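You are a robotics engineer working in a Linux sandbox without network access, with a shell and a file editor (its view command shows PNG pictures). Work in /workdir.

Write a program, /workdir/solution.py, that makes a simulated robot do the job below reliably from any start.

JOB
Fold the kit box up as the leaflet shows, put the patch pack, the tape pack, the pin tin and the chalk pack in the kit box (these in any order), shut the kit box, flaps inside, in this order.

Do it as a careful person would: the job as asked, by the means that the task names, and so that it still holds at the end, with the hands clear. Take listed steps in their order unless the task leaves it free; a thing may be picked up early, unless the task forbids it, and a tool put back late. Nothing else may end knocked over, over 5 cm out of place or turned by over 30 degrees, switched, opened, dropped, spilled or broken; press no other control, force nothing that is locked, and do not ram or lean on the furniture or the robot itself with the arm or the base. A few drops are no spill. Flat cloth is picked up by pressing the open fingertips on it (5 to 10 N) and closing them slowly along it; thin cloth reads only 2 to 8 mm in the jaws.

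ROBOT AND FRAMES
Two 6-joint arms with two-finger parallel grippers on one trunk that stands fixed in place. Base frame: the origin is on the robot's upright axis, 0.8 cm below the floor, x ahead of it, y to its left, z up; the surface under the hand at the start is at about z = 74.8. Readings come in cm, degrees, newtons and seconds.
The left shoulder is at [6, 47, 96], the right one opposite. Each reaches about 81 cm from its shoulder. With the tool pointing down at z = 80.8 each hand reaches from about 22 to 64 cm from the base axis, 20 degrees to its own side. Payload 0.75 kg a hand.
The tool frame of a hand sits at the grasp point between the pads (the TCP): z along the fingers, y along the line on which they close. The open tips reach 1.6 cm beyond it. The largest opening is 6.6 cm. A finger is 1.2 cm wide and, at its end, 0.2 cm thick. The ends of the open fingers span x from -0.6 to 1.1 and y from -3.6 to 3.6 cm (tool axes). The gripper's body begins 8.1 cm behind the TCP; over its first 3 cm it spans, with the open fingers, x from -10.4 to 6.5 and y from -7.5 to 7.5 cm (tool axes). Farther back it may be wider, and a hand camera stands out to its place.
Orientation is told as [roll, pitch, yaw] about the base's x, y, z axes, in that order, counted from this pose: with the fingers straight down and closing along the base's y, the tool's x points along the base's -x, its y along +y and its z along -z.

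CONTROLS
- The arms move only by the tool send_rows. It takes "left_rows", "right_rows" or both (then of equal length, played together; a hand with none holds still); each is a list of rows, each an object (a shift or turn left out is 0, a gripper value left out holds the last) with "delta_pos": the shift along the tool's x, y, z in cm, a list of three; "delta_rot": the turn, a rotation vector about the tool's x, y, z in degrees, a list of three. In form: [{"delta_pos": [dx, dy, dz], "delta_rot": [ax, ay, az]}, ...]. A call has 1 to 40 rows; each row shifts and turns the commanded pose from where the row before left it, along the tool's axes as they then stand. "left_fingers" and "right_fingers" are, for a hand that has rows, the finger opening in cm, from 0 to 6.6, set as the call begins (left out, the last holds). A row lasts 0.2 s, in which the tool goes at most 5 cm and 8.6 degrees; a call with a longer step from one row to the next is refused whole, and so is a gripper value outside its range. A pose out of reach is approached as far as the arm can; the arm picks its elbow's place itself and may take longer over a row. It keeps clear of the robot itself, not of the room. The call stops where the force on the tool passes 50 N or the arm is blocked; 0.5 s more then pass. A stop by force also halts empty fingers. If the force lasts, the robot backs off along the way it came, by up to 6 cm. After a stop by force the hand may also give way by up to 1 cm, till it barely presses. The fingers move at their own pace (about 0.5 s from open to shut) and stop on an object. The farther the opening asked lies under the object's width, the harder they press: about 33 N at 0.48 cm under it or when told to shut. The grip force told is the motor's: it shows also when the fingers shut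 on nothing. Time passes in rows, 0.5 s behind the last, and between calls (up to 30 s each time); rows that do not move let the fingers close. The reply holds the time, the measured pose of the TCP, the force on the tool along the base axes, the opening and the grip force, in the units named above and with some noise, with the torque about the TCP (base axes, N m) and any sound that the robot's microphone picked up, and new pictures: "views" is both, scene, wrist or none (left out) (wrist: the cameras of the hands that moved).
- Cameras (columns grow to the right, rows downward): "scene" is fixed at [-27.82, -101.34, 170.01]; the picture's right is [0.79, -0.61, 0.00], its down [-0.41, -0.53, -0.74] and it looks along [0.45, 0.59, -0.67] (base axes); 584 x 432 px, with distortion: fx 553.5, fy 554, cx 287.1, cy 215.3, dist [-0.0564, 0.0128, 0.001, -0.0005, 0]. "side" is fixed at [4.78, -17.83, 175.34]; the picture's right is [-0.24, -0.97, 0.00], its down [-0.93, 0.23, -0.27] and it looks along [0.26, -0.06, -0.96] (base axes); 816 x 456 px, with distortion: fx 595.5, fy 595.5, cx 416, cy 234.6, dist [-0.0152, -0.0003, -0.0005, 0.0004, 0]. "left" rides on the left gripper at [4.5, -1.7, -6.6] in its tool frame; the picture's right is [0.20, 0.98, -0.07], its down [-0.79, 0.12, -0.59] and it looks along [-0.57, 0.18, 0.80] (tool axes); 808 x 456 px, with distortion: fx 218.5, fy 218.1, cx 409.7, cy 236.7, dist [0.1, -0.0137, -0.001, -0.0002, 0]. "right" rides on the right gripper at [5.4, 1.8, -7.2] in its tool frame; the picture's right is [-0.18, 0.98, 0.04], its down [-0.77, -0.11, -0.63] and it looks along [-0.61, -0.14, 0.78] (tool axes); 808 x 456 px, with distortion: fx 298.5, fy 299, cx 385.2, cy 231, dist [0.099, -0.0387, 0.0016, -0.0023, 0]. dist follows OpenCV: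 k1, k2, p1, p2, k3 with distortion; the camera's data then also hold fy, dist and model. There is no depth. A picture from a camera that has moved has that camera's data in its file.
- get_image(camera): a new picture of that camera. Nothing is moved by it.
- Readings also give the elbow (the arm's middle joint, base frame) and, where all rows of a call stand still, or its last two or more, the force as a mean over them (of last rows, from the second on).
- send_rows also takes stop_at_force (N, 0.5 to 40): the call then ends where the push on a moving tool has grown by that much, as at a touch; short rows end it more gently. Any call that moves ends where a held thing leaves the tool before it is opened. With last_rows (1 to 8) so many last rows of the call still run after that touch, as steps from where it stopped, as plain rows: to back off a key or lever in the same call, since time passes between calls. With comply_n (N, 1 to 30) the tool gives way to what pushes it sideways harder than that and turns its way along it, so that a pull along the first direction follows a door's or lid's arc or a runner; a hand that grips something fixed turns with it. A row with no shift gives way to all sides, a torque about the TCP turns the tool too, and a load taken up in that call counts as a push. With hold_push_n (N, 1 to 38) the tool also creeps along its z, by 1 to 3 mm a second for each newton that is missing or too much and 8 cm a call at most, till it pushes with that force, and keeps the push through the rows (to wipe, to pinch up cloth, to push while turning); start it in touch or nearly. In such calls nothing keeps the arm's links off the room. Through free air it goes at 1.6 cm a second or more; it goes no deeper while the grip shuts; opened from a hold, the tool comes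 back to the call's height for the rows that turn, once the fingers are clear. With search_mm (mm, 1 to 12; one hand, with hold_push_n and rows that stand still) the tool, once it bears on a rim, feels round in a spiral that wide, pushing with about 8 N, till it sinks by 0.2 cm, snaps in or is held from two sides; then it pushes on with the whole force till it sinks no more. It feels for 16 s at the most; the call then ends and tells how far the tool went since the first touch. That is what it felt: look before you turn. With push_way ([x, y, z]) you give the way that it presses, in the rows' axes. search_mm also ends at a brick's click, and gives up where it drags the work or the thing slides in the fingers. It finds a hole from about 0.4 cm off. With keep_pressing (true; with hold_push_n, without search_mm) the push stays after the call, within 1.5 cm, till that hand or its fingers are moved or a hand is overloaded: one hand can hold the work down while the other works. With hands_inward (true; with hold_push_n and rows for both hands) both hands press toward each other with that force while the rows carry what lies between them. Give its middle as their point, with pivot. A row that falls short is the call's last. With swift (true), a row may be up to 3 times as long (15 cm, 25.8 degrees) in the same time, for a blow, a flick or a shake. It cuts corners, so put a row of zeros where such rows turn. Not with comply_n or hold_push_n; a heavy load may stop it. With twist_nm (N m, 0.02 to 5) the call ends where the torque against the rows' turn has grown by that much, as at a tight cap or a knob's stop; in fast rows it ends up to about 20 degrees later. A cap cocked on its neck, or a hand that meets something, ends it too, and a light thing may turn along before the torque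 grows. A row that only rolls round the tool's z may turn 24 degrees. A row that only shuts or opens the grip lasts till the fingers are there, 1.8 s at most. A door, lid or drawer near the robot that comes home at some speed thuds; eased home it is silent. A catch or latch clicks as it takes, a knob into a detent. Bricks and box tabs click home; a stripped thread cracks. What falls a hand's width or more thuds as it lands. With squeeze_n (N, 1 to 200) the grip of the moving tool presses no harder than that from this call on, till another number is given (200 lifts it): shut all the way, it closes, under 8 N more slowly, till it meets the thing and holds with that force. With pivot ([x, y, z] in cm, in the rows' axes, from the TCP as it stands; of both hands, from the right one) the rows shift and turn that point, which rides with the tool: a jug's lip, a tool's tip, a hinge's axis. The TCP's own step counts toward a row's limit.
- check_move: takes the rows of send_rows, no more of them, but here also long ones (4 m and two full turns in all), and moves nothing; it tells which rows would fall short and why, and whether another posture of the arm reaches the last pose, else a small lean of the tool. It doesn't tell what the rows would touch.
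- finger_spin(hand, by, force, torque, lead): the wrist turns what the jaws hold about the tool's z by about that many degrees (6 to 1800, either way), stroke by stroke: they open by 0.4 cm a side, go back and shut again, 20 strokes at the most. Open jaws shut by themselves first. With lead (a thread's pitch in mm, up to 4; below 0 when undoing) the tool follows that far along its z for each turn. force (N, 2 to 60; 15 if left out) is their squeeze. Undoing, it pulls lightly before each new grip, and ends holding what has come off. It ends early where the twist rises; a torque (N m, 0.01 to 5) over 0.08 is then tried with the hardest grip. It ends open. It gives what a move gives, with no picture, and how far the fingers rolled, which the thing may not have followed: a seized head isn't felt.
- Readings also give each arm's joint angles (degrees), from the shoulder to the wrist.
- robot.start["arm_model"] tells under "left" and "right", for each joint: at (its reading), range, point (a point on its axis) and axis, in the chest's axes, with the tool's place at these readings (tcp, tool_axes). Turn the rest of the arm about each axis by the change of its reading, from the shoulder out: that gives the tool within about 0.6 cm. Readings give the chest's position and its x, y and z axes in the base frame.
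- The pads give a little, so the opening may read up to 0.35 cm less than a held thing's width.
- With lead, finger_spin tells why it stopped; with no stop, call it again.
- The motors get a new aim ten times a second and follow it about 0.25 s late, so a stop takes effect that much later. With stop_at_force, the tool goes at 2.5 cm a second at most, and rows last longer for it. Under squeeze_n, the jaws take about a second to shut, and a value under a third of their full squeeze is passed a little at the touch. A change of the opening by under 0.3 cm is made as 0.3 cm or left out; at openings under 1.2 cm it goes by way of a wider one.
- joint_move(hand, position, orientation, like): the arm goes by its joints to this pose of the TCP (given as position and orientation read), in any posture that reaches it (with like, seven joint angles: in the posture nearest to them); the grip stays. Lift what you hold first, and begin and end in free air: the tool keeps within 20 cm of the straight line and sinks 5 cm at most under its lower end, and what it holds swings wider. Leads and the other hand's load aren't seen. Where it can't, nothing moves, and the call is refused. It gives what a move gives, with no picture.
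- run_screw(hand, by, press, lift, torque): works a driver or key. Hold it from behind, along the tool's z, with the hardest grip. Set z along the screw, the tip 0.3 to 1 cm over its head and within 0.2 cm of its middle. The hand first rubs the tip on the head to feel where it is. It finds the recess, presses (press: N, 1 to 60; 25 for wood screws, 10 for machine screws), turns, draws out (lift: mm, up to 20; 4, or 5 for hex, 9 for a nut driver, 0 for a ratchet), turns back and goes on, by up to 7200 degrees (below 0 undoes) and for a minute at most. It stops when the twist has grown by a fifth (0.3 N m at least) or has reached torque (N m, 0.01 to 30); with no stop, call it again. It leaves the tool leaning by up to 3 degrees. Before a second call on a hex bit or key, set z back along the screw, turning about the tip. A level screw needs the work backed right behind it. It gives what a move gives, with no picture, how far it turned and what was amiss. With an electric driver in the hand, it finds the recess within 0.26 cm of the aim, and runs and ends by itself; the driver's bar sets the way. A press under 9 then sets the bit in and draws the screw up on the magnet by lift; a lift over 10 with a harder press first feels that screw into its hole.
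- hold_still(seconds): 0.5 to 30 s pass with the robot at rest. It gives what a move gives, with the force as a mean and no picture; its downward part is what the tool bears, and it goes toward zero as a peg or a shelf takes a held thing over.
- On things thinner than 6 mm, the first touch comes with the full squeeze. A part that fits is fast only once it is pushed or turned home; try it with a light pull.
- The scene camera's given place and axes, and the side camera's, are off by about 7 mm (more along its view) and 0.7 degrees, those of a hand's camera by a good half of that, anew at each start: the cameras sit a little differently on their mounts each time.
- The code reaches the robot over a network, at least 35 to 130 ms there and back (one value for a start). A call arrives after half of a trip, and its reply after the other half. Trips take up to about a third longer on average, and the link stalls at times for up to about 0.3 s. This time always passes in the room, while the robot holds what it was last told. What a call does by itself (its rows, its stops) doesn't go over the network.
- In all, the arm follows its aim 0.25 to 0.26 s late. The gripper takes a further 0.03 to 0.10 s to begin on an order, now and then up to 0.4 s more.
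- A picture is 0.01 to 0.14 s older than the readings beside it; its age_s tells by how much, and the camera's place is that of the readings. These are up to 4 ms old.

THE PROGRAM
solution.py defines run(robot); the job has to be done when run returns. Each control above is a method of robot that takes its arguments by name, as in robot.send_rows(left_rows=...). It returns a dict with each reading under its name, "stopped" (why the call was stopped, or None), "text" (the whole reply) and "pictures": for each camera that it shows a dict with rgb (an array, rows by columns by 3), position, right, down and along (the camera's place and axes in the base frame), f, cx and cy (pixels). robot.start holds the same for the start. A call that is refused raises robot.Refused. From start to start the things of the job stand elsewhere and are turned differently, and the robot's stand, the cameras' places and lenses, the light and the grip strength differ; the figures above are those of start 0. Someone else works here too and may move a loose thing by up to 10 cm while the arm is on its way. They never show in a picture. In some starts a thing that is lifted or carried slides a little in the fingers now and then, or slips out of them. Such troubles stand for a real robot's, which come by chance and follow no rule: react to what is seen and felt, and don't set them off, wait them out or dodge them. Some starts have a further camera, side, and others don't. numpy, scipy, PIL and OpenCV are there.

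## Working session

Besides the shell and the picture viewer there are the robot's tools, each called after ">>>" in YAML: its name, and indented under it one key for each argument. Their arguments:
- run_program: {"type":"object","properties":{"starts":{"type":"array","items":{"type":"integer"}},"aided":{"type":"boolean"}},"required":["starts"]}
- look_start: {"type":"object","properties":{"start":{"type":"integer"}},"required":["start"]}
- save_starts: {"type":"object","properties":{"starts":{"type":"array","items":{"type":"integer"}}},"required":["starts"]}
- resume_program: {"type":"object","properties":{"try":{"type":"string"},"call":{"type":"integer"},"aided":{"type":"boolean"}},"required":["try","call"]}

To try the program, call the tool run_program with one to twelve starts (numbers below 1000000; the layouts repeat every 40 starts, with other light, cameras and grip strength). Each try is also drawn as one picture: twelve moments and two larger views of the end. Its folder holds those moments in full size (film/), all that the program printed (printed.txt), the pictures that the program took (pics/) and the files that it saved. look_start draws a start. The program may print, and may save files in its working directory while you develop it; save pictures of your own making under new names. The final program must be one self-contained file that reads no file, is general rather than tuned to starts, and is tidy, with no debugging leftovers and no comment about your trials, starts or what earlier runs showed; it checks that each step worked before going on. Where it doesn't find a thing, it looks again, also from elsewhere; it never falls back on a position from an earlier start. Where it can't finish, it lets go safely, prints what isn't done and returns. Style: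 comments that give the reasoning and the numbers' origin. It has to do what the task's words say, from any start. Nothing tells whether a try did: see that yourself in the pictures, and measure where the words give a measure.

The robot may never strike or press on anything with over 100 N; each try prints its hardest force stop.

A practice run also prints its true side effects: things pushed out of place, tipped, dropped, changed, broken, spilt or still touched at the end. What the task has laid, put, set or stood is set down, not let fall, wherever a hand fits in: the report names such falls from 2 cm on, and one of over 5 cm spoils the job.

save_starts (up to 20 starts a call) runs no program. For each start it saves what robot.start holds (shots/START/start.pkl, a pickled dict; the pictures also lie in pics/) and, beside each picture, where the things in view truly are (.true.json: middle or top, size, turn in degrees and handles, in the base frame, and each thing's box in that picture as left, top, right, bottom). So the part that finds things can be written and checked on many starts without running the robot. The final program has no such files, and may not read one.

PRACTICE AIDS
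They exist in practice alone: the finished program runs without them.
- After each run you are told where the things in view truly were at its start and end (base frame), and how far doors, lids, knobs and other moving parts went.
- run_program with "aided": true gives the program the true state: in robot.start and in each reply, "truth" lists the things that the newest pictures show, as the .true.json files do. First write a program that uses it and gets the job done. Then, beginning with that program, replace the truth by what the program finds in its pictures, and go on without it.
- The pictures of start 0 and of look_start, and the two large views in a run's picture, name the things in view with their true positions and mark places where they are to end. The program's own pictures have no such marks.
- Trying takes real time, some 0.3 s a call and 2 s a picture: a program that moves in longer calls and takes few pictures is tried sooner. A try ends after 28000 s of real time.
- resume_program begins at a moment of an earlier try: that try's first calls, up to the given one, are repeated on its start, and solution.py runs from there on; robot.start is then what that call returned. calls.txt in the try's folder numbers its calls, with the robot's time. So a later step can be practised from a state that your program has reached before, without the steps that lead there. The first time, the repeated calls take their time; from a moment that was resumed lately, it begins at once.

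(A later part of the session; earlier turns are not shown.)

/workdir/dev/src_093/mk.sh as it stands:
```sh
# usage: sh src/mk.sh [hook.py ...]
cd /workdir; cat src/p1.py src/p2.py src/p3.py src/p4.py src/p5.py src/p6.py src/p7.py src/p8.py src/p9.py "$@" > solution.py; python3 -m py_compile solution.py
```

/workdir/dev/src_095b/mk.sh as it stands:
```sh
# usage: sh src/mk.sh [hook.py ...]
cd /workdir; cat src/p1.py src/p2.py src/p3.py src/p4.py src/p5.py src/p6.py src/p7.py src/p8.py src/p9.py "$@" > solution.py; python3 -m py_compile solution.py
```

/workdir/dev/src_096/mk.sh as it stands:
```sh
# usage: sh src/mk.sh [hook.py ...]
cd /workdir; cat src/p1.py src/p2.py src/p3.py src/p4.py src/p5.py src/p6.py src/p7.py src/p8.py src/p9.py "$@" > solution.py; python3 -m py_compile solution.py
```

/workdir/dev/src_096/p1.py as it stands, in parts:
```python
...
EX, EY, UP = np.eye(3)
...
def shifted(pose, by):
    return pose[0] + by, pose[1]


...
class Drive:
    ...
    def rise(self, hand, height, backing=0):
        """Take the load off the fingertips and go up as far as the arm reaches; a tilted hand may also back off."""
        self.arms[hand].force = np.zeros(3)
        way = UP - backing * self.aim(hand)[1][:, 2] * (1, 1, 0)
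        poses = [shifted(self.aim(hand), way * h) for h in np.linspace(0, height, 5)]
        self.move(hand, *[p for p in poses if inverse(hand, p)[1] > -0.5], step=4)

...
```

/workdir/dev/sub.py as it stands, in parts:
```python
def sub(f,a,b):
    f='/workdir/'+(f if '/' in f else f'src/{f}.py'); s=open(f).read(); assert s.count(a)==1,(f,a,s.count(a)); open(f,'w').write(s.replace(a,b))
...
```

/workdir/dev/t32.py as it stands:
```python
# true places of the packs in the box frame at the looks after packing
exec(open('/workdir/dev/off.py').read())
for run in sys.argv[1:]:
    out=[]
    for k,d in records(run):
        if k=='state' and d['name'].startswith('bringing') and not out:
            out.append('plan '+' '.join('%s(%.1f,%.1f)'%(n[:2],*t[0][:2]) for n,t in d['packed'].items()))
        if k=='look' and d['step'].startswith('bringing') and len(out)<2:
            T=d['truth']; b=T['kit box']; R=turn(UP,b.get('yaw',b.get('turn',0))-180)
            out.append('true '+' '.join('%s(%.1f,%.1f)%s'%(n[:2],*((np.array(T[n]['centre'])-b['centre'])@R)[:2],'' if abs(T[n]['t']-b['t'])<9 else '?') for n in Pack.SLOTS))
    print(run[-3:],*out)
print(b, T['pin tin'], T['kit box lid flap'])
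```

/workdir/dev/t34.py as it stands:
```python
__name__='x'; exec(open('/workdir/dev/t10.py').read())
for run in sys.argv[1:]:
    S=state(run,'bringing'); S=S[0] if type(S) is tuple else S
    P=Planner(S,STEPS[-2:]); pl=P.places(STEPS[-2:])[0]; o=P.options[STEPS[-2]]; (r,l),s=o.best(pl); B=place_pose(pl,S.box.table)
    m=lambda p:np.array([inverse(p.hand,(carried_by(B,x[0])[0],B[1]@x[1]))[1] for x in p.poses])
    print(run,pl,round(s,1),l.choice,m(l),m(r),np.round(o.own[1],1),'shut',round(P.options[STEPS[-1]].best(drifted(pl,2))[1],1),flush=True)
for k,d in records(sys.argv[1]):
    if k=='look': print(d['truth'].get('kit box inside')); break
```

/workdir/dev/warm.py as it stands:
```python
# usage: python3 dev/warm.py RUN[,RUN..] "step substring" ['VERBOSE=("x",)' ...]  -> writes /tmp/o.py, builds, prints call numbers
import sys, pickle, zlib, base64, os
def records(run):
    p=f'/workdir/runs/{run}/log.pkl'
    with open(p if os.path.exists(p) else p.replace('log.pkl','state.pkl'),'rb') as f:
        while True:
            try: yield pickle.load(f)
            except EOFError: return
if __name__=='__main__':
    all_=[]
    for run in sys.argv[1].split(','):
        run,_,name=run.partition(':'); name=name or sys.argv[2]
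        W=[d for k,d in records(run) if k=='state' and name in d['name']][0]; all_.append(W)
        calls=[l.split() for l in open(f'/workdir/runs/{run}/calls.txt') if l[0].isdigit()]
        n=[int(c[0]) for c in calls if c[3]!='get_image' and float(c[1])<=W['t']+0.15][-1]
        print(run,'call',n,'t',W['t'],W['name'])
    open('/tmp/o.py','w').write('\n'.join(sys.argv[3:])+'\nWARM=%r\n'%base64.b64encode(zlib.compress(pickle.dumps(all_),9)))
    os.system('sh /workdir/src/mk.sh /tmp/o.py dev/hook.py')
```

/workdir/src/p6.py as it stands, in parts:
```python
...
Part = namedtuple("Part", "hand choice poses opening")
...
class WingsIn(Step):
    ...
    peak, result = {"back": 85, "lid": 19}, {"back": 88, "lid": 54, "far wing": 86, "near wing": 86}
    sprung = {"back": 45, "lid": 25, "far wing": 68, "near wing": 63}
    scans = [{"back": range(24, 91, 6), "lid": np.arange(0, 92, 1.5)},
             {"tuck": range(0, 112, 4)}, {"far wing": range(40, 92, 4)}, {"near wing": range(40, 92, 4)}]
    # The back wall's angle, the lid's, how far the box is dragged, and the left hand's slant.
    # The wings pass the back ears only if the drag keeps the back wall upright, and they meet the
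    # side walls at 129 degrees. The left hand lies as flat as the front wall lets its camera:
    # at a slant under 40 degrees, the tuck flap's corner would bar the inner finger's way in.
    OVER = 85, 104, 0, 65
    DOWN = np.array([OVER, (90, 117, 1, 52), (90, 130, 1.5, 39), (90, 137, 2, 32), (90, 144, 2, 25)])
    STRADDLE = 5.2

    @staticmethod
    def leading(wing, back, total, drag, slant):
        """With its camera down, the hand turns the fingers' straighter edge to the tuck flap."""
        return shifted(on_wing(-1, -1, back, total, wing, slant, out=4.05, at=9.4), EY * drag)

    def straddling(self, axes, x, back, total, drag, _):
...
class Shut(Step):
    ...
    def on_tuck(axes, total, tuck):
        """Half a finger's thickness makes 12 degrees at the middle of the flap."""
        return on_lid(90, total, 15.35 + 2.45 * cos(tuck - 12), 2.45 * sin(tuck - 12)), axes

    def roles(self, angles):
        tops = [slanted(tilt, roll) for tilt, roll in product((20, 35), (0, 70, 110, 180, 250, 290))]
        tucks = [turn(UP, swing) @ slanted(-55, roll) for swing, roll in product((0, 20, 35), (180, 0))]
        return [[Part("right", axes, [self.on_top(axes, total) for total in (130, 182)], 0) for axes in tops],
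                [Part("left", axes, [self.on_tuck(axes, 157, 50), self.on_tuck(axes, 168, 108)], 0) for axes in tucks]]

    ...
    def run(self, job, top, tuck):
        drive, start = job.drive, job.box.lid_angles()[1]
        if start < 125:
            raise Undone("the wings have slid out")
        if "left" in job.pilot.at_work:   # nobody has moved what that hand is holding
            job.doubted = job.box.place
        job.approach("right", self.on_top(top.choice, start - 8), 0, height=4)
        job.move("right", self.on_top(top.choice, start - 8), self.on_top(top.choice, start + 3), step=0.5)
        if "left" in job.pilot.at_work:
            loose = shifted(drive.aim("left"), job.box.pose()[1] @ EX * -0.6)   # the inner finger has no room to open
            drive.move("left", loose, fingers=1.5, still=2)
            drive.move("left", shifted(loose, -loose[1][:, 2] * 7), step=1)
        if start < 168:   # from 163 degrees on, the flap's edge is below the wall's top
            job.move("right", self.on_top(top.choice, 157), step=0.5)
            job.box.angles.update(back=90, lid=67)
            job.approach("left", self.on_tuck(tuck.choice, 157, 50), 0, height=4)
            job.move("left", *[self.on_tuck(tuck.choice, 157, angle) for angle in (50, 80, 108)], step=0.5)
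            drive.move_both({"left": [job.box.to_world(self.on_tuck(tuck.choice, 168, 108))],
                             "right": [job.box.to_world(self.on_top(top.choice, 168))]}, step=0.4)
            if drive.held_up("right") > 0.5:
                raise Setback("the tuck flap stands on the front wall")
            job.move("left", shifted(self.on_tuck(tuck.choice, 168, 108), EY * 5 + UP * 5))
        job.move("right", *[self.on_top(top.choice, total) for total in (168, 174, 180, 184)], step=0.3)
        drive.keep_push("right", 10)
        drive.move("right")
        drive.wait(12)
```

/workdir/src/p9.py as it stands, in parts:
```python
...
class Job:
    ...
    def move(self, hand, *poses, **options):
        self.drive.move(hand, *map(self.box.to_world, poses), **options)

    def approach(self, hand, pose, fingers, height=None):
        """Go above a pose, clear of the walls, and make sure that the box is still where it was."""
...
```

```bash
cd /workdir; cat src/p8.py; python3 dev/t32.py 096_start224 096_start227 096_start204 096_start221 096_start223| cut -c1-260
```

```text
# ---------------------------------------------------------------- carrying the things

SQUEEZE = 9   # holds the heaviest pack many times over and leaves no mark on it

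Transfer = namedtuple("Transfer", "hand pick width path target strain")


def grasps(name, thing):
    """Grips (hand, its pose in the thing's axes, those axes, width, dislike).

    Tilting the hand along the pads adds up to 15 cm of reach. If that is not enough
    it leans a further 12 degrees away from its shoulder, which the pads can take up.
    """
    length, width = SIZES[name]
    for hand, spin, roll in product(HANDS, (0, 30, 60) if name == "pin tin" else (0,), (0, 180, 90, 270)):
        along, across = (width, length) if roll % 180 else (length, width)
        bearing = bearing_from(hand, thing.middle) - thing.heading - spin
        for tilt, lean in product((0, 15, -15, 30, -30, 42, -42), (0, 12)) if across < 6 else ():
            level = turn(UP, roll) @ turn(EY, tilt) @ POINTING_DOWN
            nearer_end = -level[:, 2] * (1, 1, 0) * 0.2 * along * (abs(tilt) > 40 and name != "pin tin")
            grip = (UP * (1.1 + 0.03 * lean) + level[:, 2] * 0.7 + nearer_end,
                    turn([sin(bearing), -cos(bearing), 0], lean) @ level)
            yield hand, grip, turn(UP, thing.heading + spin), across, 4 * (1 - cos(tilt)) + lean


def before_pick(pick):
    """From here the thing shows between the open fingers."""
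    return shifted(pick, UP * 2 - pick[1][:, 2] * 7)


class Carrier:
    """Plans and makes the move of one thing to the best of some targets (x, y, heading)."""

    def __init__(self, job, name, targets, level, dislike):
        self.job, self.scene, self.name = job, job.scene, name
        self.targets, self.level, self.dislike = targets, level, dislike

    def hand_strain(self, others, hand, poses, opening):
        spheres = hand_spheres(opening)
        centres = carried_by(poses, spheres)
        loose, fixed = ((gaps - spheres[:, 3]).min(axis=-1)
                        for gaps in (others.query(centres)[0], self.scene.room.gap(centres)))
        return strain(inverse(hand, poses)[1] + 0.5) + strain(2 * loose + 2.4) + strain(fixed + 1.5)

    def path(self, others, hand, start, goal, width):
        """A way on which the thing stays level, and low in case it slips: 3 cm up unless it must climb."""
        held = (self.scene.things[self.name].cloud() - start[0]) @ start[1]
        spheres = np.vstack([hand_spheres(width), np.column_stack([held, np.full(len(held), 1.3)])])
        heights = np.array([3.2, 7.2, 11, 16, 22])
        swing = Rotation.from_matrix(goal[1] @ start[1].T).as_rotvec()[2]
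        for way_round in (swing, swing - np.copysign(2 * np.pi, swing)):
            share = np.linspace(0, 1, 3 + int(max(norm(goal[0] - start[0]) / 1.5, abs(way_round) * 8)))
            points = start[0] + np.outer(share, goal[0] - start[0])
            axes = about(2, way_round * share) @ start[1]
            centres = carried_by((points, axes), spheres) + UP * heights[:, None, None, None]
            gaps = np.minimum(others.query(centres)[0], self.scene.room.gap(centres)) - spheres[:, 3]
            lowest = np.minimum(gaps.min(axis=-1), 0).argmax(axis=0)
            points += np.outer(ndimage.maximum_filter1d(heights[lowest], 5), UP)
            q, room = inverse(hand, (points, axes))
            if room.min() > -0.3 and np.abs(np.diff(q, axis=0)).max() < 0.6:
                return list(zip(points, axes)) + [goal]
        return None

    def plan(self):
        others, picks, pairs = self.scene.card_and_things(without=self.name), [], []
        thing = self.scene.things[self.name]
        for hand, grip, lying, width, dislike in grasps(self.name, thing):
            pick = thing.middle + lying @ grip[0], lying @ grip[1]
            detour = min(norm(inverse(hand, pick)[0] - self.job.drive.arms[hand].q), 0.6)
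            cost = max(self.hand_strain(others, hand, pose, min(width + 2, OPEN)) for pose in (pick, before_pick(pick)))
            picks.append((cost + dislike + 4 * detour, hand, pick, grip, width))
        origins, turns = place_pose(self.targets, self.level)
        for cost, hand, pick, grip, width in sorted(picks, key=lambda p: p[0])[:16]:
            goals = origins + turns @ grip[0], turns @ grip[1]
            leaving = [self.hand_strain(others, hand, shifted(goals, UP * lift), width + 0.6) for lift in (0, 5, 9)]
            costs = cost + self.dislike + np.max(leaving, axis=0)
            pairs += [Transfer(hand, pick, width, (goals[0][i], goals[1][i]), self.targets[i], costs[i])
                      for i in np.argsort(costs)[:2]]
        for pair in sorted(pairs, key=lambda p: p.strain):
            path = self.path(others, pair.hand, pair.pick, pair.path, pair.width)
            if path:
                return pair._replace(path=path)
        raise Setback(f"no way was found to carry the {self.name}")

    def close_in(self):
        """Look from right before the thing till it lies where it was last seen."""
        for _ in range(4):
            plan, before = self.plan(), self.scene.things[self.name]
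            self.job.pilot.make_room(plan.hand)
            view = self.job.pilot.view_from(plan.hand, before_pick(plan.pick))
            if not self.scene.find([view], self.name, within=12):
                self.job.look_for(self.name)
            if norm(self.scene.things[self.name].middle - before.middle) < 1.5:
                break
        return self.plan()

    def run(self):
        drive, (hand, pick, width, path, target, _) = self.job.drive, self.close_in()
        self.job.pilot.make_room(hand)
        self.job.pilot.travel(hand, before_pick(pick), min(width + 2, OPEN))
        self.job.pilot.at_work.add(hand)
        drive.move(hand, shifted(pick, UP * 2.6))
        drive.settle(hand)
        drive.move(hand, pick, step=0.5)
        if drive.at(hand)[0][2] > pick[0][2] + 0.7:
            raise Setback(f"a finger came down on the {self.name}")
        drive.move(hand, fingers=0, squeeze_n=SQUEEZE, still=5)
        if abs(drive.opening(hand) - width) > 0.9:
            raise Setback(f"the {self.name} is not properly between the fingers")
        try:
            self.carry(hand, path, width)
        except Setback:
            self.turn_back(hand, [pick, *path[:-1]], width)
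            raise
        drive.move(hand, fingers=drive.opening(hand) + 0.8, still=3)
        self.scene.things[self.name] = Thing(np.append(target[:2], self.level), target[2], *SIZES[self.name])

    def carry(self, hand, path, width):
        drive = self.job.drive

        def take_it(*poses, **options):
            drive.move(hand, *poses, **options)
            if drive.opening(hand) < width - 1.5:
                raise Setback(f"the {self.name} slipped out")

        take_it(path[0], step=2, still=2)
        take_it(*path[1:-1], step=2, views="wrist")
        self.job.check_place(View(drive, hand))
        take_it(shifted(path[-1], UP * 2.8))
        drive.settle(hand)
        take_it(path[-1], step=0.5)
        if drive.at(hand)[0][2] > path[-1][0][2] + 1:
            raise Setback(f"the {self.name} came down on something")

    def turn_back(self, hand, path, width):
        """Return the thing to where it lay; if it has slipped out, note where to look for it."""
        drive = self.job.drive
        drive.wait(1)
        here = drive.at(hand)[0]
        if drive.opening(hand) < width - 1.5:
            fallen = np.append(here[:2], self.scene.box.table)
            self.scene.things[self.name] = self.scene.things[self.name]._replace(middle=fallen)
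        else:
            nearest = np.argmin([norm(point - here) for point, _ in path])
            drive.move(hand, *path[nearest::-1], step=1)


def reach_down(hand, points):
    return inverse(hand, (points, POINTING_DOWN))[1]


def set_aside(job, name, ground_now, ground_later):
    """Put a thing off the ground that is needed, where the left hand can take it from straight above.

    Ground that is needed later will do as a stage, at the price of another move.
    """
    scene, thing = job.scene, job.scene.things[name]
    spots = map_grid(2, scene.box.table).reshape(-1, 3)
    gaps = scene.room.inside(spots), scene.room.gap(spots + UP), scene.card_and_things(without=name).query(spots)[0]
    now, later = (strain(2 * (cKDTree(ground).query(spots)[0] - thing.radius - BERTH))
                  for ground in (ground_now, ground_later))
    dislike = (sum(strain(1.5 * (gap - thing.radius)) for gap in gaps) + now + np.minimum(later, 8)
               + strain(reach_down("left", spots) + 1) + norm(spots - thing.middle) / 10)
    best = np.unique([np.argsort(dislike + strain(reach_down(hand, spots) + 4))[:90] for hand in HANDS])
    targets = np.array([(*spots[i, :2], heading) for i in best for heading in range(0, 360, 30)])
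    Carrier(job, name, targets, scene.box.table, np.repeat(dislike[best], 12)).run()


class Pack(Step):
    """Set a thing down in its quarter of the box, or as near to that as there is room."""
    rounds = 2
    # Middle and heading. Front row first: its things are held along Y, where the back row would be in the way.
    SLOTS = {"tape pack": (-2.9, 2.5, 0), "pin tin": (4.5, 2.1, 0),
             "patch pack": (-3.0, -3.4, 0), "chalk pack": (3.7, -3.8, 90)}
    # The floor that is left when 1 cm is kept free for the wings and 2 cm for the tuck flap's swing.
    LOW, HIGH = np.array([-7.4, -6.6]), np.array([7.4, 5.4])

    def __init__(self, thing):
        self.name, self.thing, self.slot = f"packing the {thing}", thing, np.array(self.SLOTS[thing])

    def roles(self, angles):
        return [[Part("left", None, [(np.append(self.slot[:2], 1), slanted(-8, roll))], 4) for roll in (90, 180, 270)]]

    @staticmethod
    def lying_in(slots, name):
        return carried_by(place_pose(slots, CARD), Thing(np.zeros(3), 0, *SIZES[name]).cloud())

    def overhang(self, points):
        return np.maximum(self.LOW - points[..., :2], points[..., :2] - self.HIGH).max(axis=(-1, -2))

    def crowding(self, points, packed):
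        """The cost of coming within 1 cm of a packed thing, or of the slot of one that is still to come."""
        cost = 0
        for name in self.SLOTS.keys() - {self.thing}:
            taken = packed[name].cloud() if name in packed else self.lying_in(self.SLOTS[name], name)
            gaps = np.maximum(taken.min(axis=0) - points.max(axis=1), points.min(axis=1) - taken.max(axis=0))
            cost += (30 if name in packed else 10) * np.maximum(0, 1 - gaps[:, :2].max(axis=1)) ** 2
        return cost

    def shortfall(self, scene):
        return 99 * (self.thing not in scene.packed)

    def run(self, job, _):
        if self.thing not in job.scene.things:
            job.look_for(self.thing)
        box, offsets = job.box, np.arange(-3, 3.1, 0.5)
        slots = self.slot + np.array(list(product(offsets, offsets, (0, 90, 180, 270))))
        slots = slots[self.overhang(self.lying_in(slots, self.thing)) < 0]
        crosswise = np.abs(sin(slots[:, 2] - self.slot[2])) * np.subtract(*SIZES[self.thing])
        dislike = (3 * norm((slots - self.slot)[:, :2]) + 3 * crosswise
                   + self.crowding(self.lying_in(slots, self.thing), job.scene.packed))
        targets = np.column_stack([carried_by(box.pose(), slots)[:, :2], slots[:, 2] + box.place[2]])
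        Carrier(job, self.thing, targets, box.table + CARD, dislike).run()
        job.let_go()
        job.scene.find(job.look(["left"]), self.thing, within=4)
        thing = job.scene.things[self.thing]
        heading = 0 if self.thing == "pin tin" else thing.heading - box.place[2]
        thing = thing._replace(middle=box.to_box(thing.middle), heading=heading)
        if self.overhang(thing.cloud()) < 1:
            del job.scene.things[self.thing]
            job.scene.packed[self.thing] = thing


224 plan ta(-2.8,2.9) pi(4.4,2.3) pa(-3.2,-3.1) ch(3.6,-3.4) true ta(-2.9,2.9) pi(4.4,2.5) pa(-3.1,-2.9) ch(3.6,-3.4)
227 plan ta(-3.2,2.4) pi(4.9,1.9) pa(-3.2,-3.1) ch(4.1,-2.8) true ta(-3.1,2.8) pi(4.8,2.8) pa(-3.0,-2.3) ch(3.9,-2.3)
204 plan ta(-2.9,2.9) pi(4.4,2.2) pa(-3.2,-2.9) ch(3.6,-3.1) true ta(-3.2,2.6) pi(4.6,3.0) pa(-3.1,-2.9) ch(3.7,-3.2)
221 plan ta(-3.0,2.9) pi(4.0,2.6) pa(-3.2,-2.6) ch(4.0,-3.4) true ta(-3.1,2.7) pi(4.1,2.7) pa(-3.2,-2.6) ch(3.9,-3.3)
223 plan ta(-3.3,2.5) pi(4.4,2.1) pa(-3.1,-3.4) ch(3.6,-3.5) true ta(-3.1,2.5) pi(4.5,2.2) pa(-3.0,-3.1) ch(3.6,-3.4)
{'name': 'kit box', 'centre': [37.9, -10.1, 73.6], 'size': [17.3, 16.3, 0.3], 'yaw': 151.0, 'tilt': 0, 'foot_top_z': [73.5, 73.8], 't': 2211.8} {'name': 'pin tin', 'centre': [42.9, -10.3, 74.8], 'size': [4.8, 4.8, 2.0], 'yaw': -19.0, 'tilt': 0, 'foot_top_z': [
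```

```bash
cd /workdir; sh dev/lg.sh 096_start201 bringing zzz | cut -c1-240 | tail -42; cat src/p5.py
```

```text
[2696] look .49 [36 -8.2 -30.3] d[0 -.2 -.3] |
m r [4.4 7.5 6.3] e[-.1 -.1 -.1] F[2 1 2] w.00/11 t-14.8 
m r [4.3 7.5 5.5] e[-.2 -.1 -.2] F[-3 -6 3] w.00/11 t-15.5 
m r [4.3 7.5 5.5] e[-.2 -.1 -.2] F[-2 -5 17] w.00/11 t-15.5 
m r [4.3 7.5 5.5] e[-.2 -.1 -.2] F[-2 -4 18] w.00/12 t-15.4 
m r [4.3 7.5 5.5] e[-.2 -.1 -.2] F[-1 -5 22] w.00/11 t-15.4 
m l [-11 -9.3 19.8] e[-.2 -.2 -.1] F[-4 4 0] w4.00/0 t4.6 
m l [-9.7 -10.5 12.5] e[0 .2 -.5] F[-3 4 0] w4.00/0 t4.5 
m l [-9.5 -10.9 13] e[.1 -.2 0] F[-1 0 0] w.19/21 t4.7 
m l [-10.4 -4.9 13.6] e[-.6 -1.3 .7] F[3 -6 -1] w.24/20 t-6.1 li=15 nw=61
m r [4.5 7.6 8.7] e[0 0 0] F[0 1 -3] w.00/12 t-15.4 li=33 nw=56
m r [10.6 -6.1 15.4] e[1.4 -.4 0] F[7 3 -1] w5.18/0 t-14.3 ba=60 fw=80 nw=59
m l [-11.6 -5.7 12.5] e[-2.4 -2.1 -.7] F[-7 -2 0] w.24/21 t-4.5 r [8.1 -5.4 15.8] e[1.6 -.2 .3] F[9 3 1] w5.10/0 t-14.1 ba=69 li=46 fw=99 nw=74
m l [-8.2 -2 11.8] e[-.5 1.6 -1.4] F[-22 16 -1] w.19/21 t-1.5 r [10.2 -6.7 15.4] e[3.7 -1.5 0] F[18 -11 1] w5.18/0 t-13.1 fw=110
m l [-8.6 -.2 10.8] e[-.8 .3 -1.1] F[-10 5 0] w.30/20 t2.4 r [10.2 -3.1 14.2] e[3.7 -1.3 .1] F[10 -10 4] w5.16/0 t-13.9 li=48 fw=107 nw=80
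m l [-8.7 .3 10.5] e[-1 -1 .4] F[-12 3 10] w.43/20 t5.9 r [10.6 -.8 12.9] e[4.1 -1.2 .6] F[11 -12 10] w5.18/0 t-13.4 fw=101
m l [-8.8 .7 9.8] e[-1.1 -2 1.8] F[-10 1 19] w.24/21 t6.1 r [9.7 1.4 10.6] e[3.2 -.6 .4] F[10 -6 5] w5.10/0 t-14.0 li=56 fs=91 nbe=101 nw=95
m l [-9.2 -1.1 9.7] e[-1 -1.8 1.7] F[-3 1 8] w.27/20 t1.5 r [9.7 -.4 10.4] e[3.1 -.4 .2] F[6 -2 3] w5.10/0 t-14.2 nbe=96 nw=91
m r [10.2 -.6 10.9] e[.1 -.1 -.1] F[-2 -4 -1] w5.21/0 t-14.8 fw=98 nw=87
m r [10.5 -.8 12.9] e[.4 -.3 -.1] F[1 0 -4] w5.21/0 t-15.0 fw=92
m r [1.8 -1.9 25] e[-.2 -.1 0] F[0 2 -1] w6.59/0 t5.6 ri=90 ba=79
m r [11.9 -8.2 18.8] e[.1 -.1 -.3] F[1 1 2] w6.59/0 t-31.2 fw=89
[2765] look .61 [37.1 -7.5 -33.9] d[.1 -1 -3.6] ba=94(79) li=40(56) tu=95(98) fw=87(89) nw=62(85) |
shutting the lid
m r [-.1 -2.9 16.8] e[-.1 0 0] F[-1 3 -1] w.00/5 t19.0 
m r [-.1 -1.8 11.6] e[-.1 -.2 -.1] F[-1 -5 1] w.00/5 t18.6 
m l [-9.5 .8 8.6] e[.1 -.1 .6] F[3 0 -2] w1.51/0 t.7 
m l [-9.9 7.9 9.3] e[.1 .1 -.1] F[4 0 -4] w1.51/0 t.2 li=53
m r [-.1 .2 9.3] e[-.1 .2 .2] F[-1 -3 3] w.00/5 t18.9 ba=84 li=66
the left hand did not get where it was sent
while letting go, the move was stopped in row 5 (left hand): the arm was blocked (hand on something outside); the commanded pose is now the measured one
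m l [-1.3 12.2 13.4] e[-.1 0 -.4] F[7 0 -3] w.00/2 t-4.3 li=62 fbe=90 nbe=89
m r [1.5 .5 11.8] e[0 -.1 -.2] F[-1 1 -2] w.00/5 t19.7 ba=81 li=54
[2802] look .10 [39.3 -6.2 -48.6] d[2.1 1.3 -14.7] ba=83(81) li=85(35) | fw=68 nw=63
[2821] look .10 [39 -6.9 -43.2] d[1.9 .6 -9.3] ba=91(55) li=53(38) |
[2821] look6 -.04 [32.7 -12.2 -11.5] d[-4.5 -4.7 22.4] ba=91(55) li=89(38) |
[2821] look13 .09 [33.4 -5.5 -77.9] d[-3.7 2 -44] ba=48(55) li=9(38) |
[2868] look6 -.31 [41.8 -9.6 -13.2] d[4.6 -2.1 20.7] ba=89(48) li=88(35) |
[2868] look13 -.06 [38.8 -14.7 -47.6] d[1.6 -7.2 -13.7] ba=89(48) li=2(35) |
[2868] look20 .22 [43.6 -9.8 37.9] d[6.4 -2.3 71.9] ba=79(48) li=96(35) |
Stopped: the box is not to be made out in the pictures Not done: shutting the lid.
sim 2906 real 3035
class Scene:
    """All that is known of the table and of what lies on it."""

    def __init__(self):
        self.box = Box(table=74.5)   # the task's figure; calibration finds the true height
        self.things = {}             # those on the table, in the base frame
        self.packed = {}             # those in the box, in its frame
        self.room = None

    def find(self, views, name=None, within=np.inf):
        """Note where some views show one thing, or all; returns whether any was seen."""
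        expected = dict.fromkeys(SIZES, carried_by(self.box.pose(), EY * 30)[0])
        expected.update({n: carried_by(self.box.pose(), thing.middle)[0] for n, thing in self.packed.items()})
        expected.update({n: thing.middle for n, thing in self.things.items()})
        in_box = name is not None and np.abs(self.box.to_box(expected[name])).max() < 8
        rims = carried_by(self.box.pose(), folded_edges(self.box.angles)[0])
        walls = rims[np.abs(rims[:, 2] - self.box.table - 4) < 2, :2]
        found = find_things(views, expected, self.box.table + CARD * in_box, walls, within)
        found = {n: thing for n, thing in found.items() if name in (n, None)}
        self.things.update(found)
        return bool(found)

    def map(self, views):
        self.find(views)
        self.room = Room(views, self.box, self.things.values())

    def card_and_things(self, without=None):
        in_box = np.vstack([card_cloud(self.box.angles)] + [thing.cloud() for thing in self.packed.values()])
        on_table = [thing.cloud() for name, thing in self.things.items() if name != without]
        return cKDTree(np.vstack(on_table + [carried_by(self.box.pose(), in_box)]))

    def gap(self, centres, radii):
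        gaps = [platform_gap(centres), centres[:, 2] - self.box.table]
        if self.room:
            gaps += [self.room.gap(centres), self.card_and_things().query(centres)[0]]
        return (np.min(gaps, axis=0) - radii).min()


# ---------------------------------------------------------------- moving about

def bearing_from(hand, point):
    away = point - SHOULDER[hand]
    return np.degrees(np.arctan2(away[1], away[0]))


def leaning(bearing, tilt, heading):
    """Tool axes with the fingers tilted towards `bearing` and the camera facing `heading`."""
    return turn([sin(bearing), -cos(bearing), 0], tilt) @ turn(UP, heading) @ POINTING_DOWN


def spheres_gap(a, b):
    """Room between two arms. The robot keeps its thick parts 1.5 cm farther apart than its thin ones."""
    return (cdist(a[0], b[0]) - 1.35 * (a[1][:, None] + b[1])).min() + 1


class Pilot:
    """Takes the hands through free air and points their cameras."""

    # Drawn in above the robot's platform, out of the other hand's way and sight.
    REST = {"left": (np.array([27.0, 38, 104]), POINTING_DOWN),
            "right": (np.array([27.0, -42, 104]), POINTING_DOWN)}

    def __init__(self, drive, scene):
        self.drive, self.scene = drive, scene
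        self.at_work = set()   # hands that must not be sent out of the way

    def gap(self, hand, track, opening, berth=2.5):
        """The least room that the arm has along a joint track; the other arm gets an extra berth."""
        second = self.drive.arms[other(hand)]
        spheres = [np.concatenate(part) for part in zip(*(
            arm_spheres(hand, q + self.drive.arms[hand].offset, opening) for q in track))]
        beside = arm_spheres(second.hand, second.q + second.offset, self.drive.opening(second.hand))
        return min(self.scene.gap(*spheres), spheres_gap(spheres, beside) - berth * (second.hand not in self.at_work))

    def route(self, hand, pose, opening):
        """The lowest clear joint track to a pose, and its gap.

        Leaning the upper arm back lifts the track. The wrist rolls on the way, or else at the outset.
        """
        start, goal = self.drive.arms[hand].q, self.drive.arms[hand].solve(pose)
        wanted = min(2.5, self.gap(hand, [start, goal], opening) - 0.2)
        routes = []
        lifts = (7, 0), (9, 5), (15, 0), (20, 12), (28, 0), (38, 22), (50, 15)
        for (lean, draw), roll in [((0, 0), start[5]), *product(lifts, (start[5], goal[5]))]:
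            lift = np.radians([0, -lean, draw, 0, 0, 0])
            lifted = [np.clip(q + lift, np.radians(JOINT_LOW - 2), np.radians(JOINT_HIGH + 2)) for q in (start, goal)]
            lifted[0][5] = roll
            corners = [start] + lifted * (lean > 0) + [goal]
            track = [a + (b - a) * t for a, b in zip(corners, corners[1:])
                     for t in np.linspace(0, 1, 2 + int(np.degrees(norm((b - a) * [2, 2, 2, 1, 1, 1])) / 8))[1:]]
            routes.append((self.gap(hand, track, opening), track))
            if routes[-1][0] >= wanted:
                break
        return max(routes, key=lambda route: route[0])

    def travel(self, hand, pose, fingers=None):
        widest = max(self.drive.opening(hand), fingers or 0)
        gap, track = self.route(hand, pose, widest)
        if gap < min(1, self.gap(hand, track, widest, berth=-99)) and pose is not self.REST[hand]:
            self.make_room(hand)
            _, track = self.route(hand, pose, widest)
        at_start, on_the_way = (self.gap(hand, qs, widest, berth=0) for qs in ([self.drive.arms[hand].q], track))
        if on_the_way < min(0, at_start) - 0.6:
            raise OutOfReach(f"the {hand} hand has no free way to {pose[0].round().tolist()}")
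        self.drive.play({hand: track + track[-1:]}, **({} if fingers is None else {hand + "_fingers": fingers}))

    def park(self, hand):
        if norm(self.drive.aim(hand)[0] - self.REST[hand][0]) > 4:
            self.travel(hand, self.REST[hand])

    def make_room(self, hand):
        """Send the other hand to its rest unless it is at work; this one may have to leave first."""
        if other(hand) not in self.at_work:
            try:
                self.park(other(hand))
            except Setback:
                self.park(hand)
                self.park(other(hand))

    def view_from(self, hand, pose, fingers=OPEN):
        self.travel(hand, pose, float(fingers))
        self.drive.resend(hand)
        self.drive.move(hand, views="wrist")
        return View(self.drive, hand)

    def views_from(self, hand, poses):
        """One view more or less does not matter, so those that cannot be had are left out."""
        views = []
        for pose in poses:
            try:
                views.append(self.view_from(hand, pose))
            except Setback as setback:
                print(f"  a view is left out: {setback}")
        return views

    def viewpoints(self, hand, target, seen_at):
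        """Free poses that have a target at one of the given points of the tool frame."""
        bearing, found = bearing_from(hand, target), []
        for point, tilt, swing, heading in product(seen_at, (0, 18, 35, 50), (0, 50, -50), range(-180, 180, 30)):
            axes = leaning(bearing + swing, tilt, heading)
            pose = target - axes @ point, axes
            q, room = inverse(hand, pose)
            looks_down = (axes @ self.drive.arms[hand].mount[1])[2, 2] < -cos(75)
            if (tilt or not swing) and looks_down and room > 1 and self.gap(hand, [q], OPEN, berth=-99) > 3:
                found.append(pose)
        return found


def most_varied(hand, poses, count):
    """So many of the poses that differ most in their joint angles, sorted by wrist roll."""
    joints = np.reshape([inverse(hand, pose)[0] for pose in poses], (-1, 6)) * [2, 2, 2, 1.5, 2, 1]
    chosen = [0][:len(poses)]
    while len(chosen) < min(count, len(poses)):
        chosen.append(norm(joints[:, None] - joints[chosen]).min(axis=1).argmax())
    return [poses[i] for i in sorted(chosen, key=lambda i: joints[i, 5])]
```

```bash
cd /workdir; awk '$2>2772 && $2<2800' runs/096_start201/calls.txt | cut -c1-260 | grep -v get_image; sed -n 140,400p src/p1.py
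```

```text
1439 2774.2 s send_rows
1440 2775.0 s joint_move
1441 2775.8 s send_rows
1443 2779.0 s send_rows
1445 2780.4 s send_rows
1447 2782.5 s send_rows
1449 2784.4 s send_rows
1451 2787.0 s send_rows
1452 2787.8 s joint_move
1453 2789.8 s send_rows
1454 2791.5 s send_rows
1456 2793.2 s send_rows
1458 2796.7 s send_rows
1459 2797.5 s joint_move
1460 2798.3 s send_rows
def hand_spheres(opening):
    """BODY followed by spheres along the two tapered fingers."""
    fingers = [(0, side * (opening / 2 + out), z, radius) for side in (1, -1)
               for out, z, radius in ((0.9, -8, 1.9), (0.7, -5, 1.7), (0.3, -2, 0.9))]
    return np.vstack([BODY, fingers])


def carried_by(pose, points):
    """Points given in the axes of a pose (or of an array of poses), in the outer frame."""
    return pose[0][..., None, :] + points[..., :3] @ np.swapaxes(pose[1], -1, -2)


def chain(hand, q):
    """The hand's pose, and a point on each joint's axis with that axis."""
    waist = about(2, q[0])
    elbow = SHOULDER[hand] + (waist @ about(1, q[1] + UPPER_ARM_CRANK))[:, 2] * UPPER_ARM
    forearm = waist @ about(1, q[1] + q[2] - np.pi / 2)
    wrist = elbow + forearm[:, 0] * FOREARM
    rolled = forearm @ about(0, q[3])
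    axes = rolled @ about(1, q[4]) @ about(0, q[5]) @ FLANGE
    points = np.array([SHOULDER[hand], SHOULDER[hand], elbow, wrist, wrist, wrist])
    lines = np.array([UP, waist[:, 1], waist[:, 1], forearm[:, 0], rolled[:, 1], axes[:, 2]])
    return (wrist + axes[:, 2] * WRIST_TO_TIP, axes), points, lines


def forward(hand, q):
    return chain(hand, q)[0]


def inverse(hand, pose):
    """Joint angles for a pose (or an array of poses), and the room left in cm.

    The room is negative out of reach; 4 degrees to a joint's limit count as 1 cm.
    """
    point, axes = pose
    wrist = point - axes[..., 2] * WRIST_TO_TIP - SHOULDER[hand]
    out, span = norm(wrist[..., :2]), norm(wrist)
    waist = np.arctan2(wrist[..., 1], wrist[..., 0])
    corner = (UPPER_ARM ** 2 + span ** 2 - FOREARM ** 2) / (2 * UPPER_ARM * span)
    lean = np.arctan2(out, wrist[..., 2]) - np.arccos(np.clip(corner, -1, 1))
    dip = np.arctan2(UPPER_ARM * np.cos(lean) - wrist[..., 2], out - UPPER_ARM * np.sin(lean))
    M = about(1, -dip) @ about(2, -waist) @ axes @ FLANGE.T
    shoulder = lean - UPPER_ARM_CRANK
    q = np.stack([waist, shoulder, dip - shoulder + np.pi / 2,
                  np.arctan2(M[..., 1, 0], -M[..., 2, 0]), np.arccos(np.clip(M[..., 0, 0], -1, 1)),
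                  np.arctan2(M[..., 0, 1], M[..., 0, 2])], axis=-1)
    to_limits = np.minimum(np.degrees(q) - JOINT_LOW, JOINT_HIGH - np.degrees(q)).min(axis=-1)
    return q, np.minimum(to_limits / 4, UPPER_ARM + FOREARM - 0.6 - span)


def weight_torques(pose, points, lines):
    """Torque (N m) of the arm's own weight about each joint, from three lumped masses."""
    lumps = ((1, 0.8, 0.3 * points[1] + 0.7 * points[2]),
             (2, 0.75, 0.4 * points[2] + 0.6 * points[3]),
             (5, 0.75, points[3] + pose[1] @ [-1, 0, 8]))
    torques = np.zeros(6)
    for last, mass, centre in lumps:
        torques[:last + 1] += force_torques(centre, -UP * mass * 9.81, points, lines)[:last + 1]
    return torques


def force_torques(at, force, points, lines):
    return np.sum(np.cross((at - points) / 100, force) * lines, axis=1)


def read_pose(reply, hand):
    axes = Rotation.from_euler("xyz", reply[hand + "_orientation"], degrees=True).as_matrix()
    axes = axes @ POINTING_DOWN
    return reply[hand + "_position"] + axes[:, 2] * TCP_TO_TIP, axes


def tool_centre(pose):
    return shifted(pose, -pose[1][:, 2] * TCP_TO_TIP)


class Arm:
    """One arm's calibration, and the command that makes its soft joints end up at their aim."""

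    def __init__(self, hand, reply):
        self.hand = hand
        self.offset = np.zeros(6)            # true joint angles minus read ones
        self.mount = camera_mount(reply, hand)
        self.mat_colours = []                # the mat as this arm's camera has shown it so far
        self.sent = read_pose(reply, hand)   # the pose that the robot was last told
        self.q = inverse(hand, self.sent)[0]  # the joint readings aimed at
        self.way = np.zeros(6)               # direction in which each joint last moved
        self.trim = np.zeros(6)              # degrees added after a look at the readings
        self.force = np.zeros(3)             # force that the fingertips are to exert
        self.shut = False                    # whether the fingers were last told to shut

    def pose(self):
        return forward(self.hand, self.q + self.offset)

    def solve(self, pose):
        q, room = inverse(self.hand, pose)
        if room < -0.5:
            raise OutOfReach(f"a pose is out of the {self.hand} hand's reach")
        return q - self.offset

    def command_for(self, q):
        """Aim at q and return the pose to send: q plus sag, friction band and load."""
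        change = np.degrees(q - self.q)
        self.q = q
        if not self.force[2]:   # on the table, a jump across the band would change the push by 15 N
            self.way = np.clip(self.way + change / 0.1, -1, 1)
        self.trim *= np.exp(-np.abs(change).max() / 15)
        pose, points, lines = chain(self.hand, q)
        weight = weight_torques(pose, points, lines)
        lag = (JOINT_SAG * weight + self.way * (JOINT_BAND + JOINT_BAND_PER_LOAD * np.abs(weight))
               + JOINT_GIVE * force_torques(pose[0], self.force, points, lines) + self.trim)
        return forward(self.hand, q + np.radians(lag))


class Drive:
    """Moves both hands through true poses, and keeps the latest readings."""

    def __init__(self, robot):
        self.robot = robot
        self.reply = robot.start
        self.arms = {hand: Arm(hand, robot.start) for hand in HANDS}
        self.clicks = 0

    def aim(self, hand):
        return self.arms[hand].pose()

    def joints(self, hand):
        return inverse(hand, read_pose(self.reply, hand))[0]

    def at(self, hand):
        return forward(hand, self.joints(hand) + self.arms[hand].offset)

    def opening(self, hand):
        return self.reply[hand + "_opening"]

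    def push(self, hand):
        return self.reply[hand + "_wrist_force"][2]

    def held_up(self, hand):
        return self.at(hand)[0][2] - self.aim(hand)[0][2]

    def take(self, reply):
        self.reply = reply
        self.clicks += sum(line.count("click") for line in reply["text"].split("\n")
                           if line.startswith("heard"))

    def wait(self, seconds):
        self.take(self.robot.hold_still(seconds=seconds))

    def play(self, tracks, **options):
        """Run joint tracks of equal length, cut into rows of legal size and calls of 40."""
        rows = {hand: [] for hand in tracks}
        for hand, arm in self.arms.items():
            arm.shut = options.get(hand + "_fingers", not arm.shut) == 0
        for qs in zip(*tracks.values()):
            legs = {hand: (self.arms[hand].sent, self.arms[hand].command_for(q))
                    for hand, q in zip(tracks, qs)}
            count = max(steps_between(a, b, 4.5, 8.4) for a, b in legs.values())
            for hand, (a, b) in legs.items():
                poses = [tool_centre(blend(a, b, i / count)) for i in range(count + 1)]
                rows[hand] += [{"delta_pos": (p[1].T @ (n[0] - p[0])).tolist(),
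                                "delta_rot": turn_between(p, n).tolist()}
                               for p, n in zip(poses, poses[1:])]
                self.arms[hand].sent = b
        for first in range(0, max(map(len, rows.values())), 40):
            part = {hand + "_rows": rows[hand][first:first + 40] for hand in tracks}
            self.take(self.robot.send_rows(**part, **options))
            if self.reply["stopped"]:
                return self.after_stop(tracks, options)
            if "out of reach" in self.reply["text"]:   # the robot has dropped the rows that were left
                for hand in tracks:
                    self.start_from_readings(hand)
                    self.resend(hand)
                raise OutOfReach("a move fell short")

    def after_stop(self, tracks, options):
        """The robot takes card between half-open jaws for a held thing; then the move just goes on."""
        aims = {hand: (arm.q, arm.force) for hand, arm in self.arms.items()}
        for hand in HANDS:
            self.start_from_readings(hand)
        why = self.reply["stopped"]
        if "left the tool" not in why or any(self.arms[hand].shut for hand in HANDS if hand + " hand" in why):
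            raise Setback(f"the move was {why}")
        leader = next(iter(tracks))
        left = len(tracks[leader]) - norm(tracks[leader] - self.joints(leader)).argmin()
        for hand, (_, force) in aims.items():
            self.arms[hand].force = force
        self.play({hand: tracks.get(hand, [aims[hand][0]] * left)[-left:] for hand in HANDS}, **options)

    def start_from_readings(self, hand):
        """After a stop the robot holds the pose that it has got to."""
        arm = self.arms[hand]
        arm.force, arm.way, arm.trim = np.zeros(3), np.zeros(6), np.zeros(6)
        arm.q = self.joints(hand)
        arm.sent = arm.command_for(arm.q)

    def move_both(self, paths, step=2.5, degrees=6.5, still=0, **options):
        """Go straight through lists of poses, at most step cm and so many degrees a row."""
        paths = {hand: [self.aim(hand)] + path for hand, path in paths.items()}
        tracks = {hand: [] for hand in paths}
        for legs in zip(*(zip(path, path[1:]) for path in paths.values())):
            count = max(steps_between(a, b, step, degrees) for a, b in legs)
            for hand, (a, b) in zip(paths, legs):
                tracks[hand] += [self.arms[hand].solve(blend(a, b, (i + 1) / count))
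                                 for i in range(count)]
        self.play({hand: track + track[-1:] * still for hand, track in tracks.items()}, **options)

    def move(self, hand, *poses, fingers=None, **options):
        if fingers is not None:
            options[hand + "_fingers"] = float(np.clip(fingers, 0, OPEN))
        self.move_both({hand: list(poses) or [self.aim(hand)]}, **options)

    def rise(self, hand, height, backing=0):
        """Take the load off the fingertips and go up as far as the arm reaches; a tilted hand may also back off."""
        self.arms[hand].force = np.zeros(3)
        way = UP - backing * self.aim(hand)[1][:, 2] * (1, 1, 0)
        poses = [shifted(self.aim(hand), way * h) for h in np.linspace(0, height, 5)]
        self.move(hand, *[p for p in poses if inverse(hand, p)[1] > -0.5], step=4)

    def settle(self, hand, most=1.2):
        """Read what the lag model has missed, so that the next move makes up for it."""
        arm = self.arms[hand]
        miss = norm(self.at(hand)[0] - arm.pose()[0])
        if miss > most:
            raise Setback(f"the {hand} hand is held {miss:.1f} cm off its aim")
        arm.trim += 0.7 * np.degrees(arm.q - self.joints(hand))

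    def keep_push(self, hand, newtons):
        """Correct the downward push of the next move by what the last reading lacks."""
        force = self.arms[hand].force
        force[2] = np.clip(force[2] - 0.7 * (newtons - self.push(hand)), -2 * newtons, 0)

    def press(self, hand, pose, newtons):
        """From just above a surface: line up, touch down and bear on it."""
        self.move(hand, shifted(pose, UP * 0.7))
        self.settle(hand)
        self.move(hand, pose, step=0.35)
        self.arms[hand].force = -UP * 0.7 * newtons
        for _ in range(4):
            self.move(hand)
            if self.push(hand) > 0.85 * newtons:
                return
            self.keep_push(hand, newtons)
        if self.push(hand) < 0.5 * newtons:
            raise Setback(f"the {hand} hand found nothing to press on")

    def resend(self, hand):
        """Rows are relative, so tell the robot the absolute pose again whenever it is safe."""
        arm = self.arms[hand]
        point, axes = tool_centre(arm.sent)
        angles = Rotation.from_matrix(axes @ POINTING_DOWN).as_euler("xyz", degrees=True)
        posture = np.insert(np.degrees(arm.q) * READING_SIGN[hand], 2, 0)
        try:
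            self.take(self.robot.joint_move(
                hand=hand, position=point.tolist(), orientation=angles.tolist(), like=posture.tolist()))
        except self.robot.Refused:
            pass
        if norm(self.at(hand)[0] - arm.pose()[0]) > 2.5:
            self.start_from_readings(hand)
            raise Setback(f"the {hand} hand did not get where it was sent")
```

```bash
cd /workdir; cat dev/pk2.py | head -30; python3 dev/pk2.py 096_start201 2780 2800 3 1 40
```

```text
# python3 dev/pk2.py RUN first last [cols] [every] [radius]: peek pictures by index (resumed runs too)
import sys,glob,json,os,numpy as np
from PIL import Image,ImageDraw
sys.path.insert(0,'/workdir/dev')
from warm import records
run,t0,t1=sys.argv[1],float(sys.argv[2]),float(sys.argv[3]); cols=int((sys.argv[4:] or [4])[0]); ev=int((sys.argv[5:] or [1])[0]); R=float((sys.argv[6:] or [18])[0])
F=sorted(glob.glob(f'/workdir/runs/{run}/pics/*_s*.png'),key=lambda f:int(os.path.basename(f).split('_')[0]))
calls=[l.split() for l in open(f'/workdir/runs/{run}/calls.txt') if l[0].isdigit()]
T=[float(c[1]) for c in calls if c[3]=='get_image']; n=min(len(T),len(F))
P=[(t,f) for t,f in zip(T[-n:],F[-n:]) if t0<=t<=t1][::ev]
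c=[d['box'] for k,d in records(run) if k=='state'][0]; c=np.array([*c['place'][:2],c['table']+8])
for k,d in records(run):
    if k in('look','near') and d['t']<=t0: c[:2]=d['before'][0][:2]
W=400; M=Image.new('RGB',(W*cols,W*-(-len(P)//cols)))
for i,(t,f) in enumerate(P):
    J=json.load(open(f[:-3]+'json')); v=c-J['position']; z=v@J['along']; u=J['cx']+J['f']*(v@J['right'])/z; w=J['cy']+J['f']*(v@J['down'])/z; r=J['f']*R/z
    im=Image.open(f).convert('RGB').crop((int(u-r),int(w-r),int(u+r),int(w+r))).resize((W,W),Image.LANCZOS); ImageDraw.Draw(im).text((3,3),str(t),fill=(255,255,0)); M.paste(im,(i%cols*W,i//cols*W))
M.save('/workdir/pics/m.png'); print([t for t,f in P])
[2780.5, 2782.6, 2784.6, 2791.6, 2793.3]
```

View /workdir/pics/m.png

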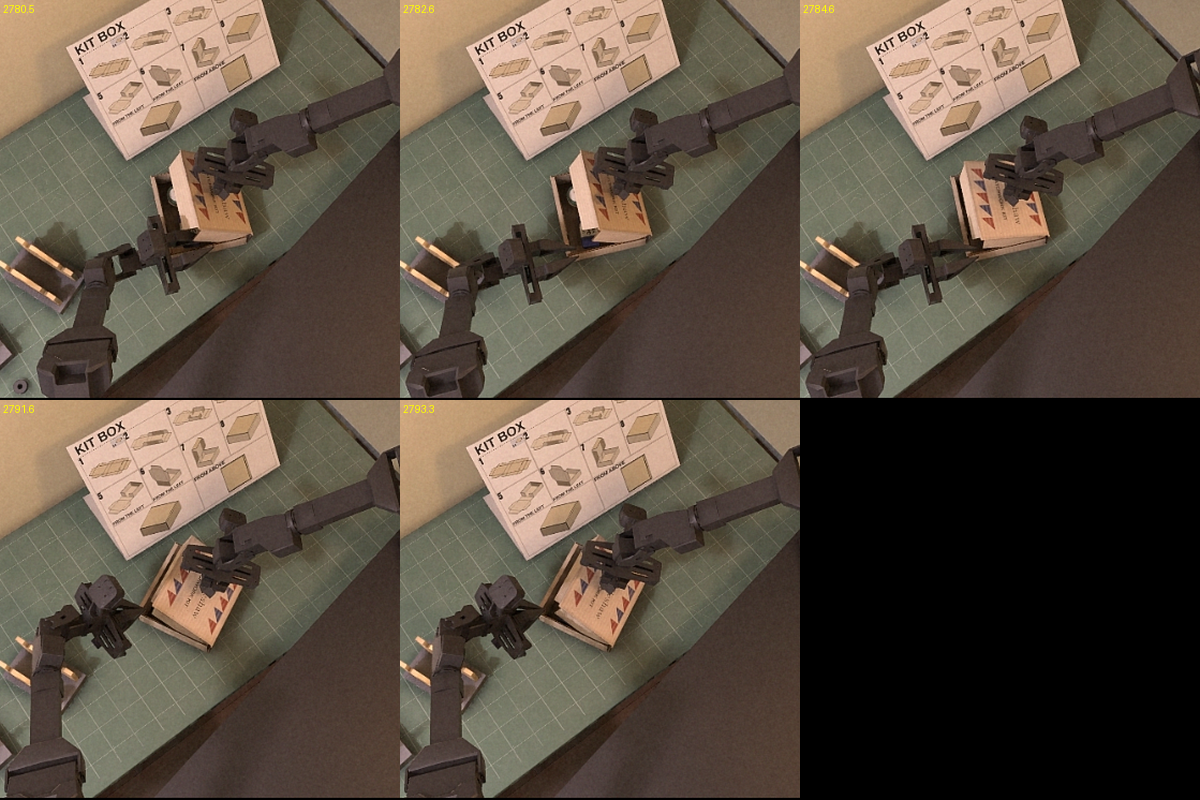

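```bash
cd /workdir; cat > /tmp/e.py <<'EOF'
exec(open('/workdir/dev/sub.py').read())
sub('p6','''    OVER = 85, 104, 0, 65
    DOWN = np.array([OVER, (90, 117, 1, 52), (90, 130, 1.5, 39), (90, 137, 2, 32), (90, 144, 2, 25)])''','''    OVER = 85, 104, 0, 52
    DOWN = np.array([OVER, (90, 117, 1, 49), (90, 130, 1.5, 39), (90, 137, 2, 32), (90, 143, 2, 26)])''')
sub('p6','''            drive.move("left", shifted(loose, -loose[1][:, 2] * 7), step=1)
''','''            drive.move("left", shifted(loose, -loose[1][:, 2] * 7), step=1)
            drive.rise("left", 2, backing=2)   # well ahead of the flap, before it goes across
''')
sub('p6','''            job.approach("left", self.on_tuck(tuck.choice, 157, 50), 0, height=4)
''','''            job.approach("left", tuck.poses[0], 0, height=3)
''')
sub('p6','''                [Part("left", axes, [self.on_tuck(axes, 157, 50), self.on_tuck(axes, 168, 108)], 0) for axes in tucks]]''',
'''                [Part("left", axes, [shifted(self.on_tuck(axes, 157, 50), EY * 3), self.on_tuck(axes, 168, 108)], 0)
                 for axes in tucks]]''')
EOF
python3 /tmp/e.py; echo 'VERBOSE=("bringing","shutting")' > /tmp/o.py; sh src/mk.sh /tmp/o.py dev/hook.py; python3 dev/t34.py 096_start227 096_start201 096_start215 096_start219 096_start228 096_start224 | cut -c1-200; cat dev/dry.sh
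```

```text
096_start227 [ 38.   -6.  -37.5] 2.0 65 [5.22 2.84 3.9  1.98] [2.62 2.97 9.62 5.76] [0. 0.] shut 0.0
096_start201 [ 40. -12. -30.] 13.2 80 [3.62 0.93 0.8  0.16] [2.27 1.13 7.33 4.44] [0. 0.] shut 0.0
096_start215 [ 38.   -6.  -37.5] 5.0 65 [5.44 2.51 3.66 1.64] [2.52 3.08 9.45 5.68] [0. 0.] shut 0.0
096_start219 [ 38.   -6.  -37.5] 7.6 65 [5.02 2.44 3.61 1.58] [2.48 3.11 9.41 5.64] [0. 0.] shut 0.0
096_start228 [ 38.   -6.  -37.5] 3.5 65 [5.48 2.58 3.72 1.72] [2.57 3.06 9.49 5.72] [0. 0.] shut 0.0
096_start224 [ 38.   -6.  -37.5] 8.4 65 [5.27 2.24 3.46 1.36] [2.34 3.17 9.3  5.52] [0. 0.] shut 0.0
{'name': 'kit box inside', 'top': [43.7, -17.8, 75.2], 'size': [14.6, 12.6], 'yaw': 179.0, 't': 300.6}
# dry runs on one logged run per layout (or those named)
cd /workdir; R="$@"
[ -z "$R" ] && R=$(python3 - <<'P'
import glob,os
D={}
for p in sorted(glob.glob('/workdir/runs/*/log.txt')):
    r=p.split('/')[-2]; s=open(p).read()
    if r>'050' and 'calibrate' in s: D[int(r.split('start')[1])%40]=r
print(*[D[k] for k in sorted(D)])
P
)
echo $R | tr ' ' '\n' | OMP_NUM_THREADS=1 xargs -P 2 -n 1 python3 dev/dry3.py 2>&1
```

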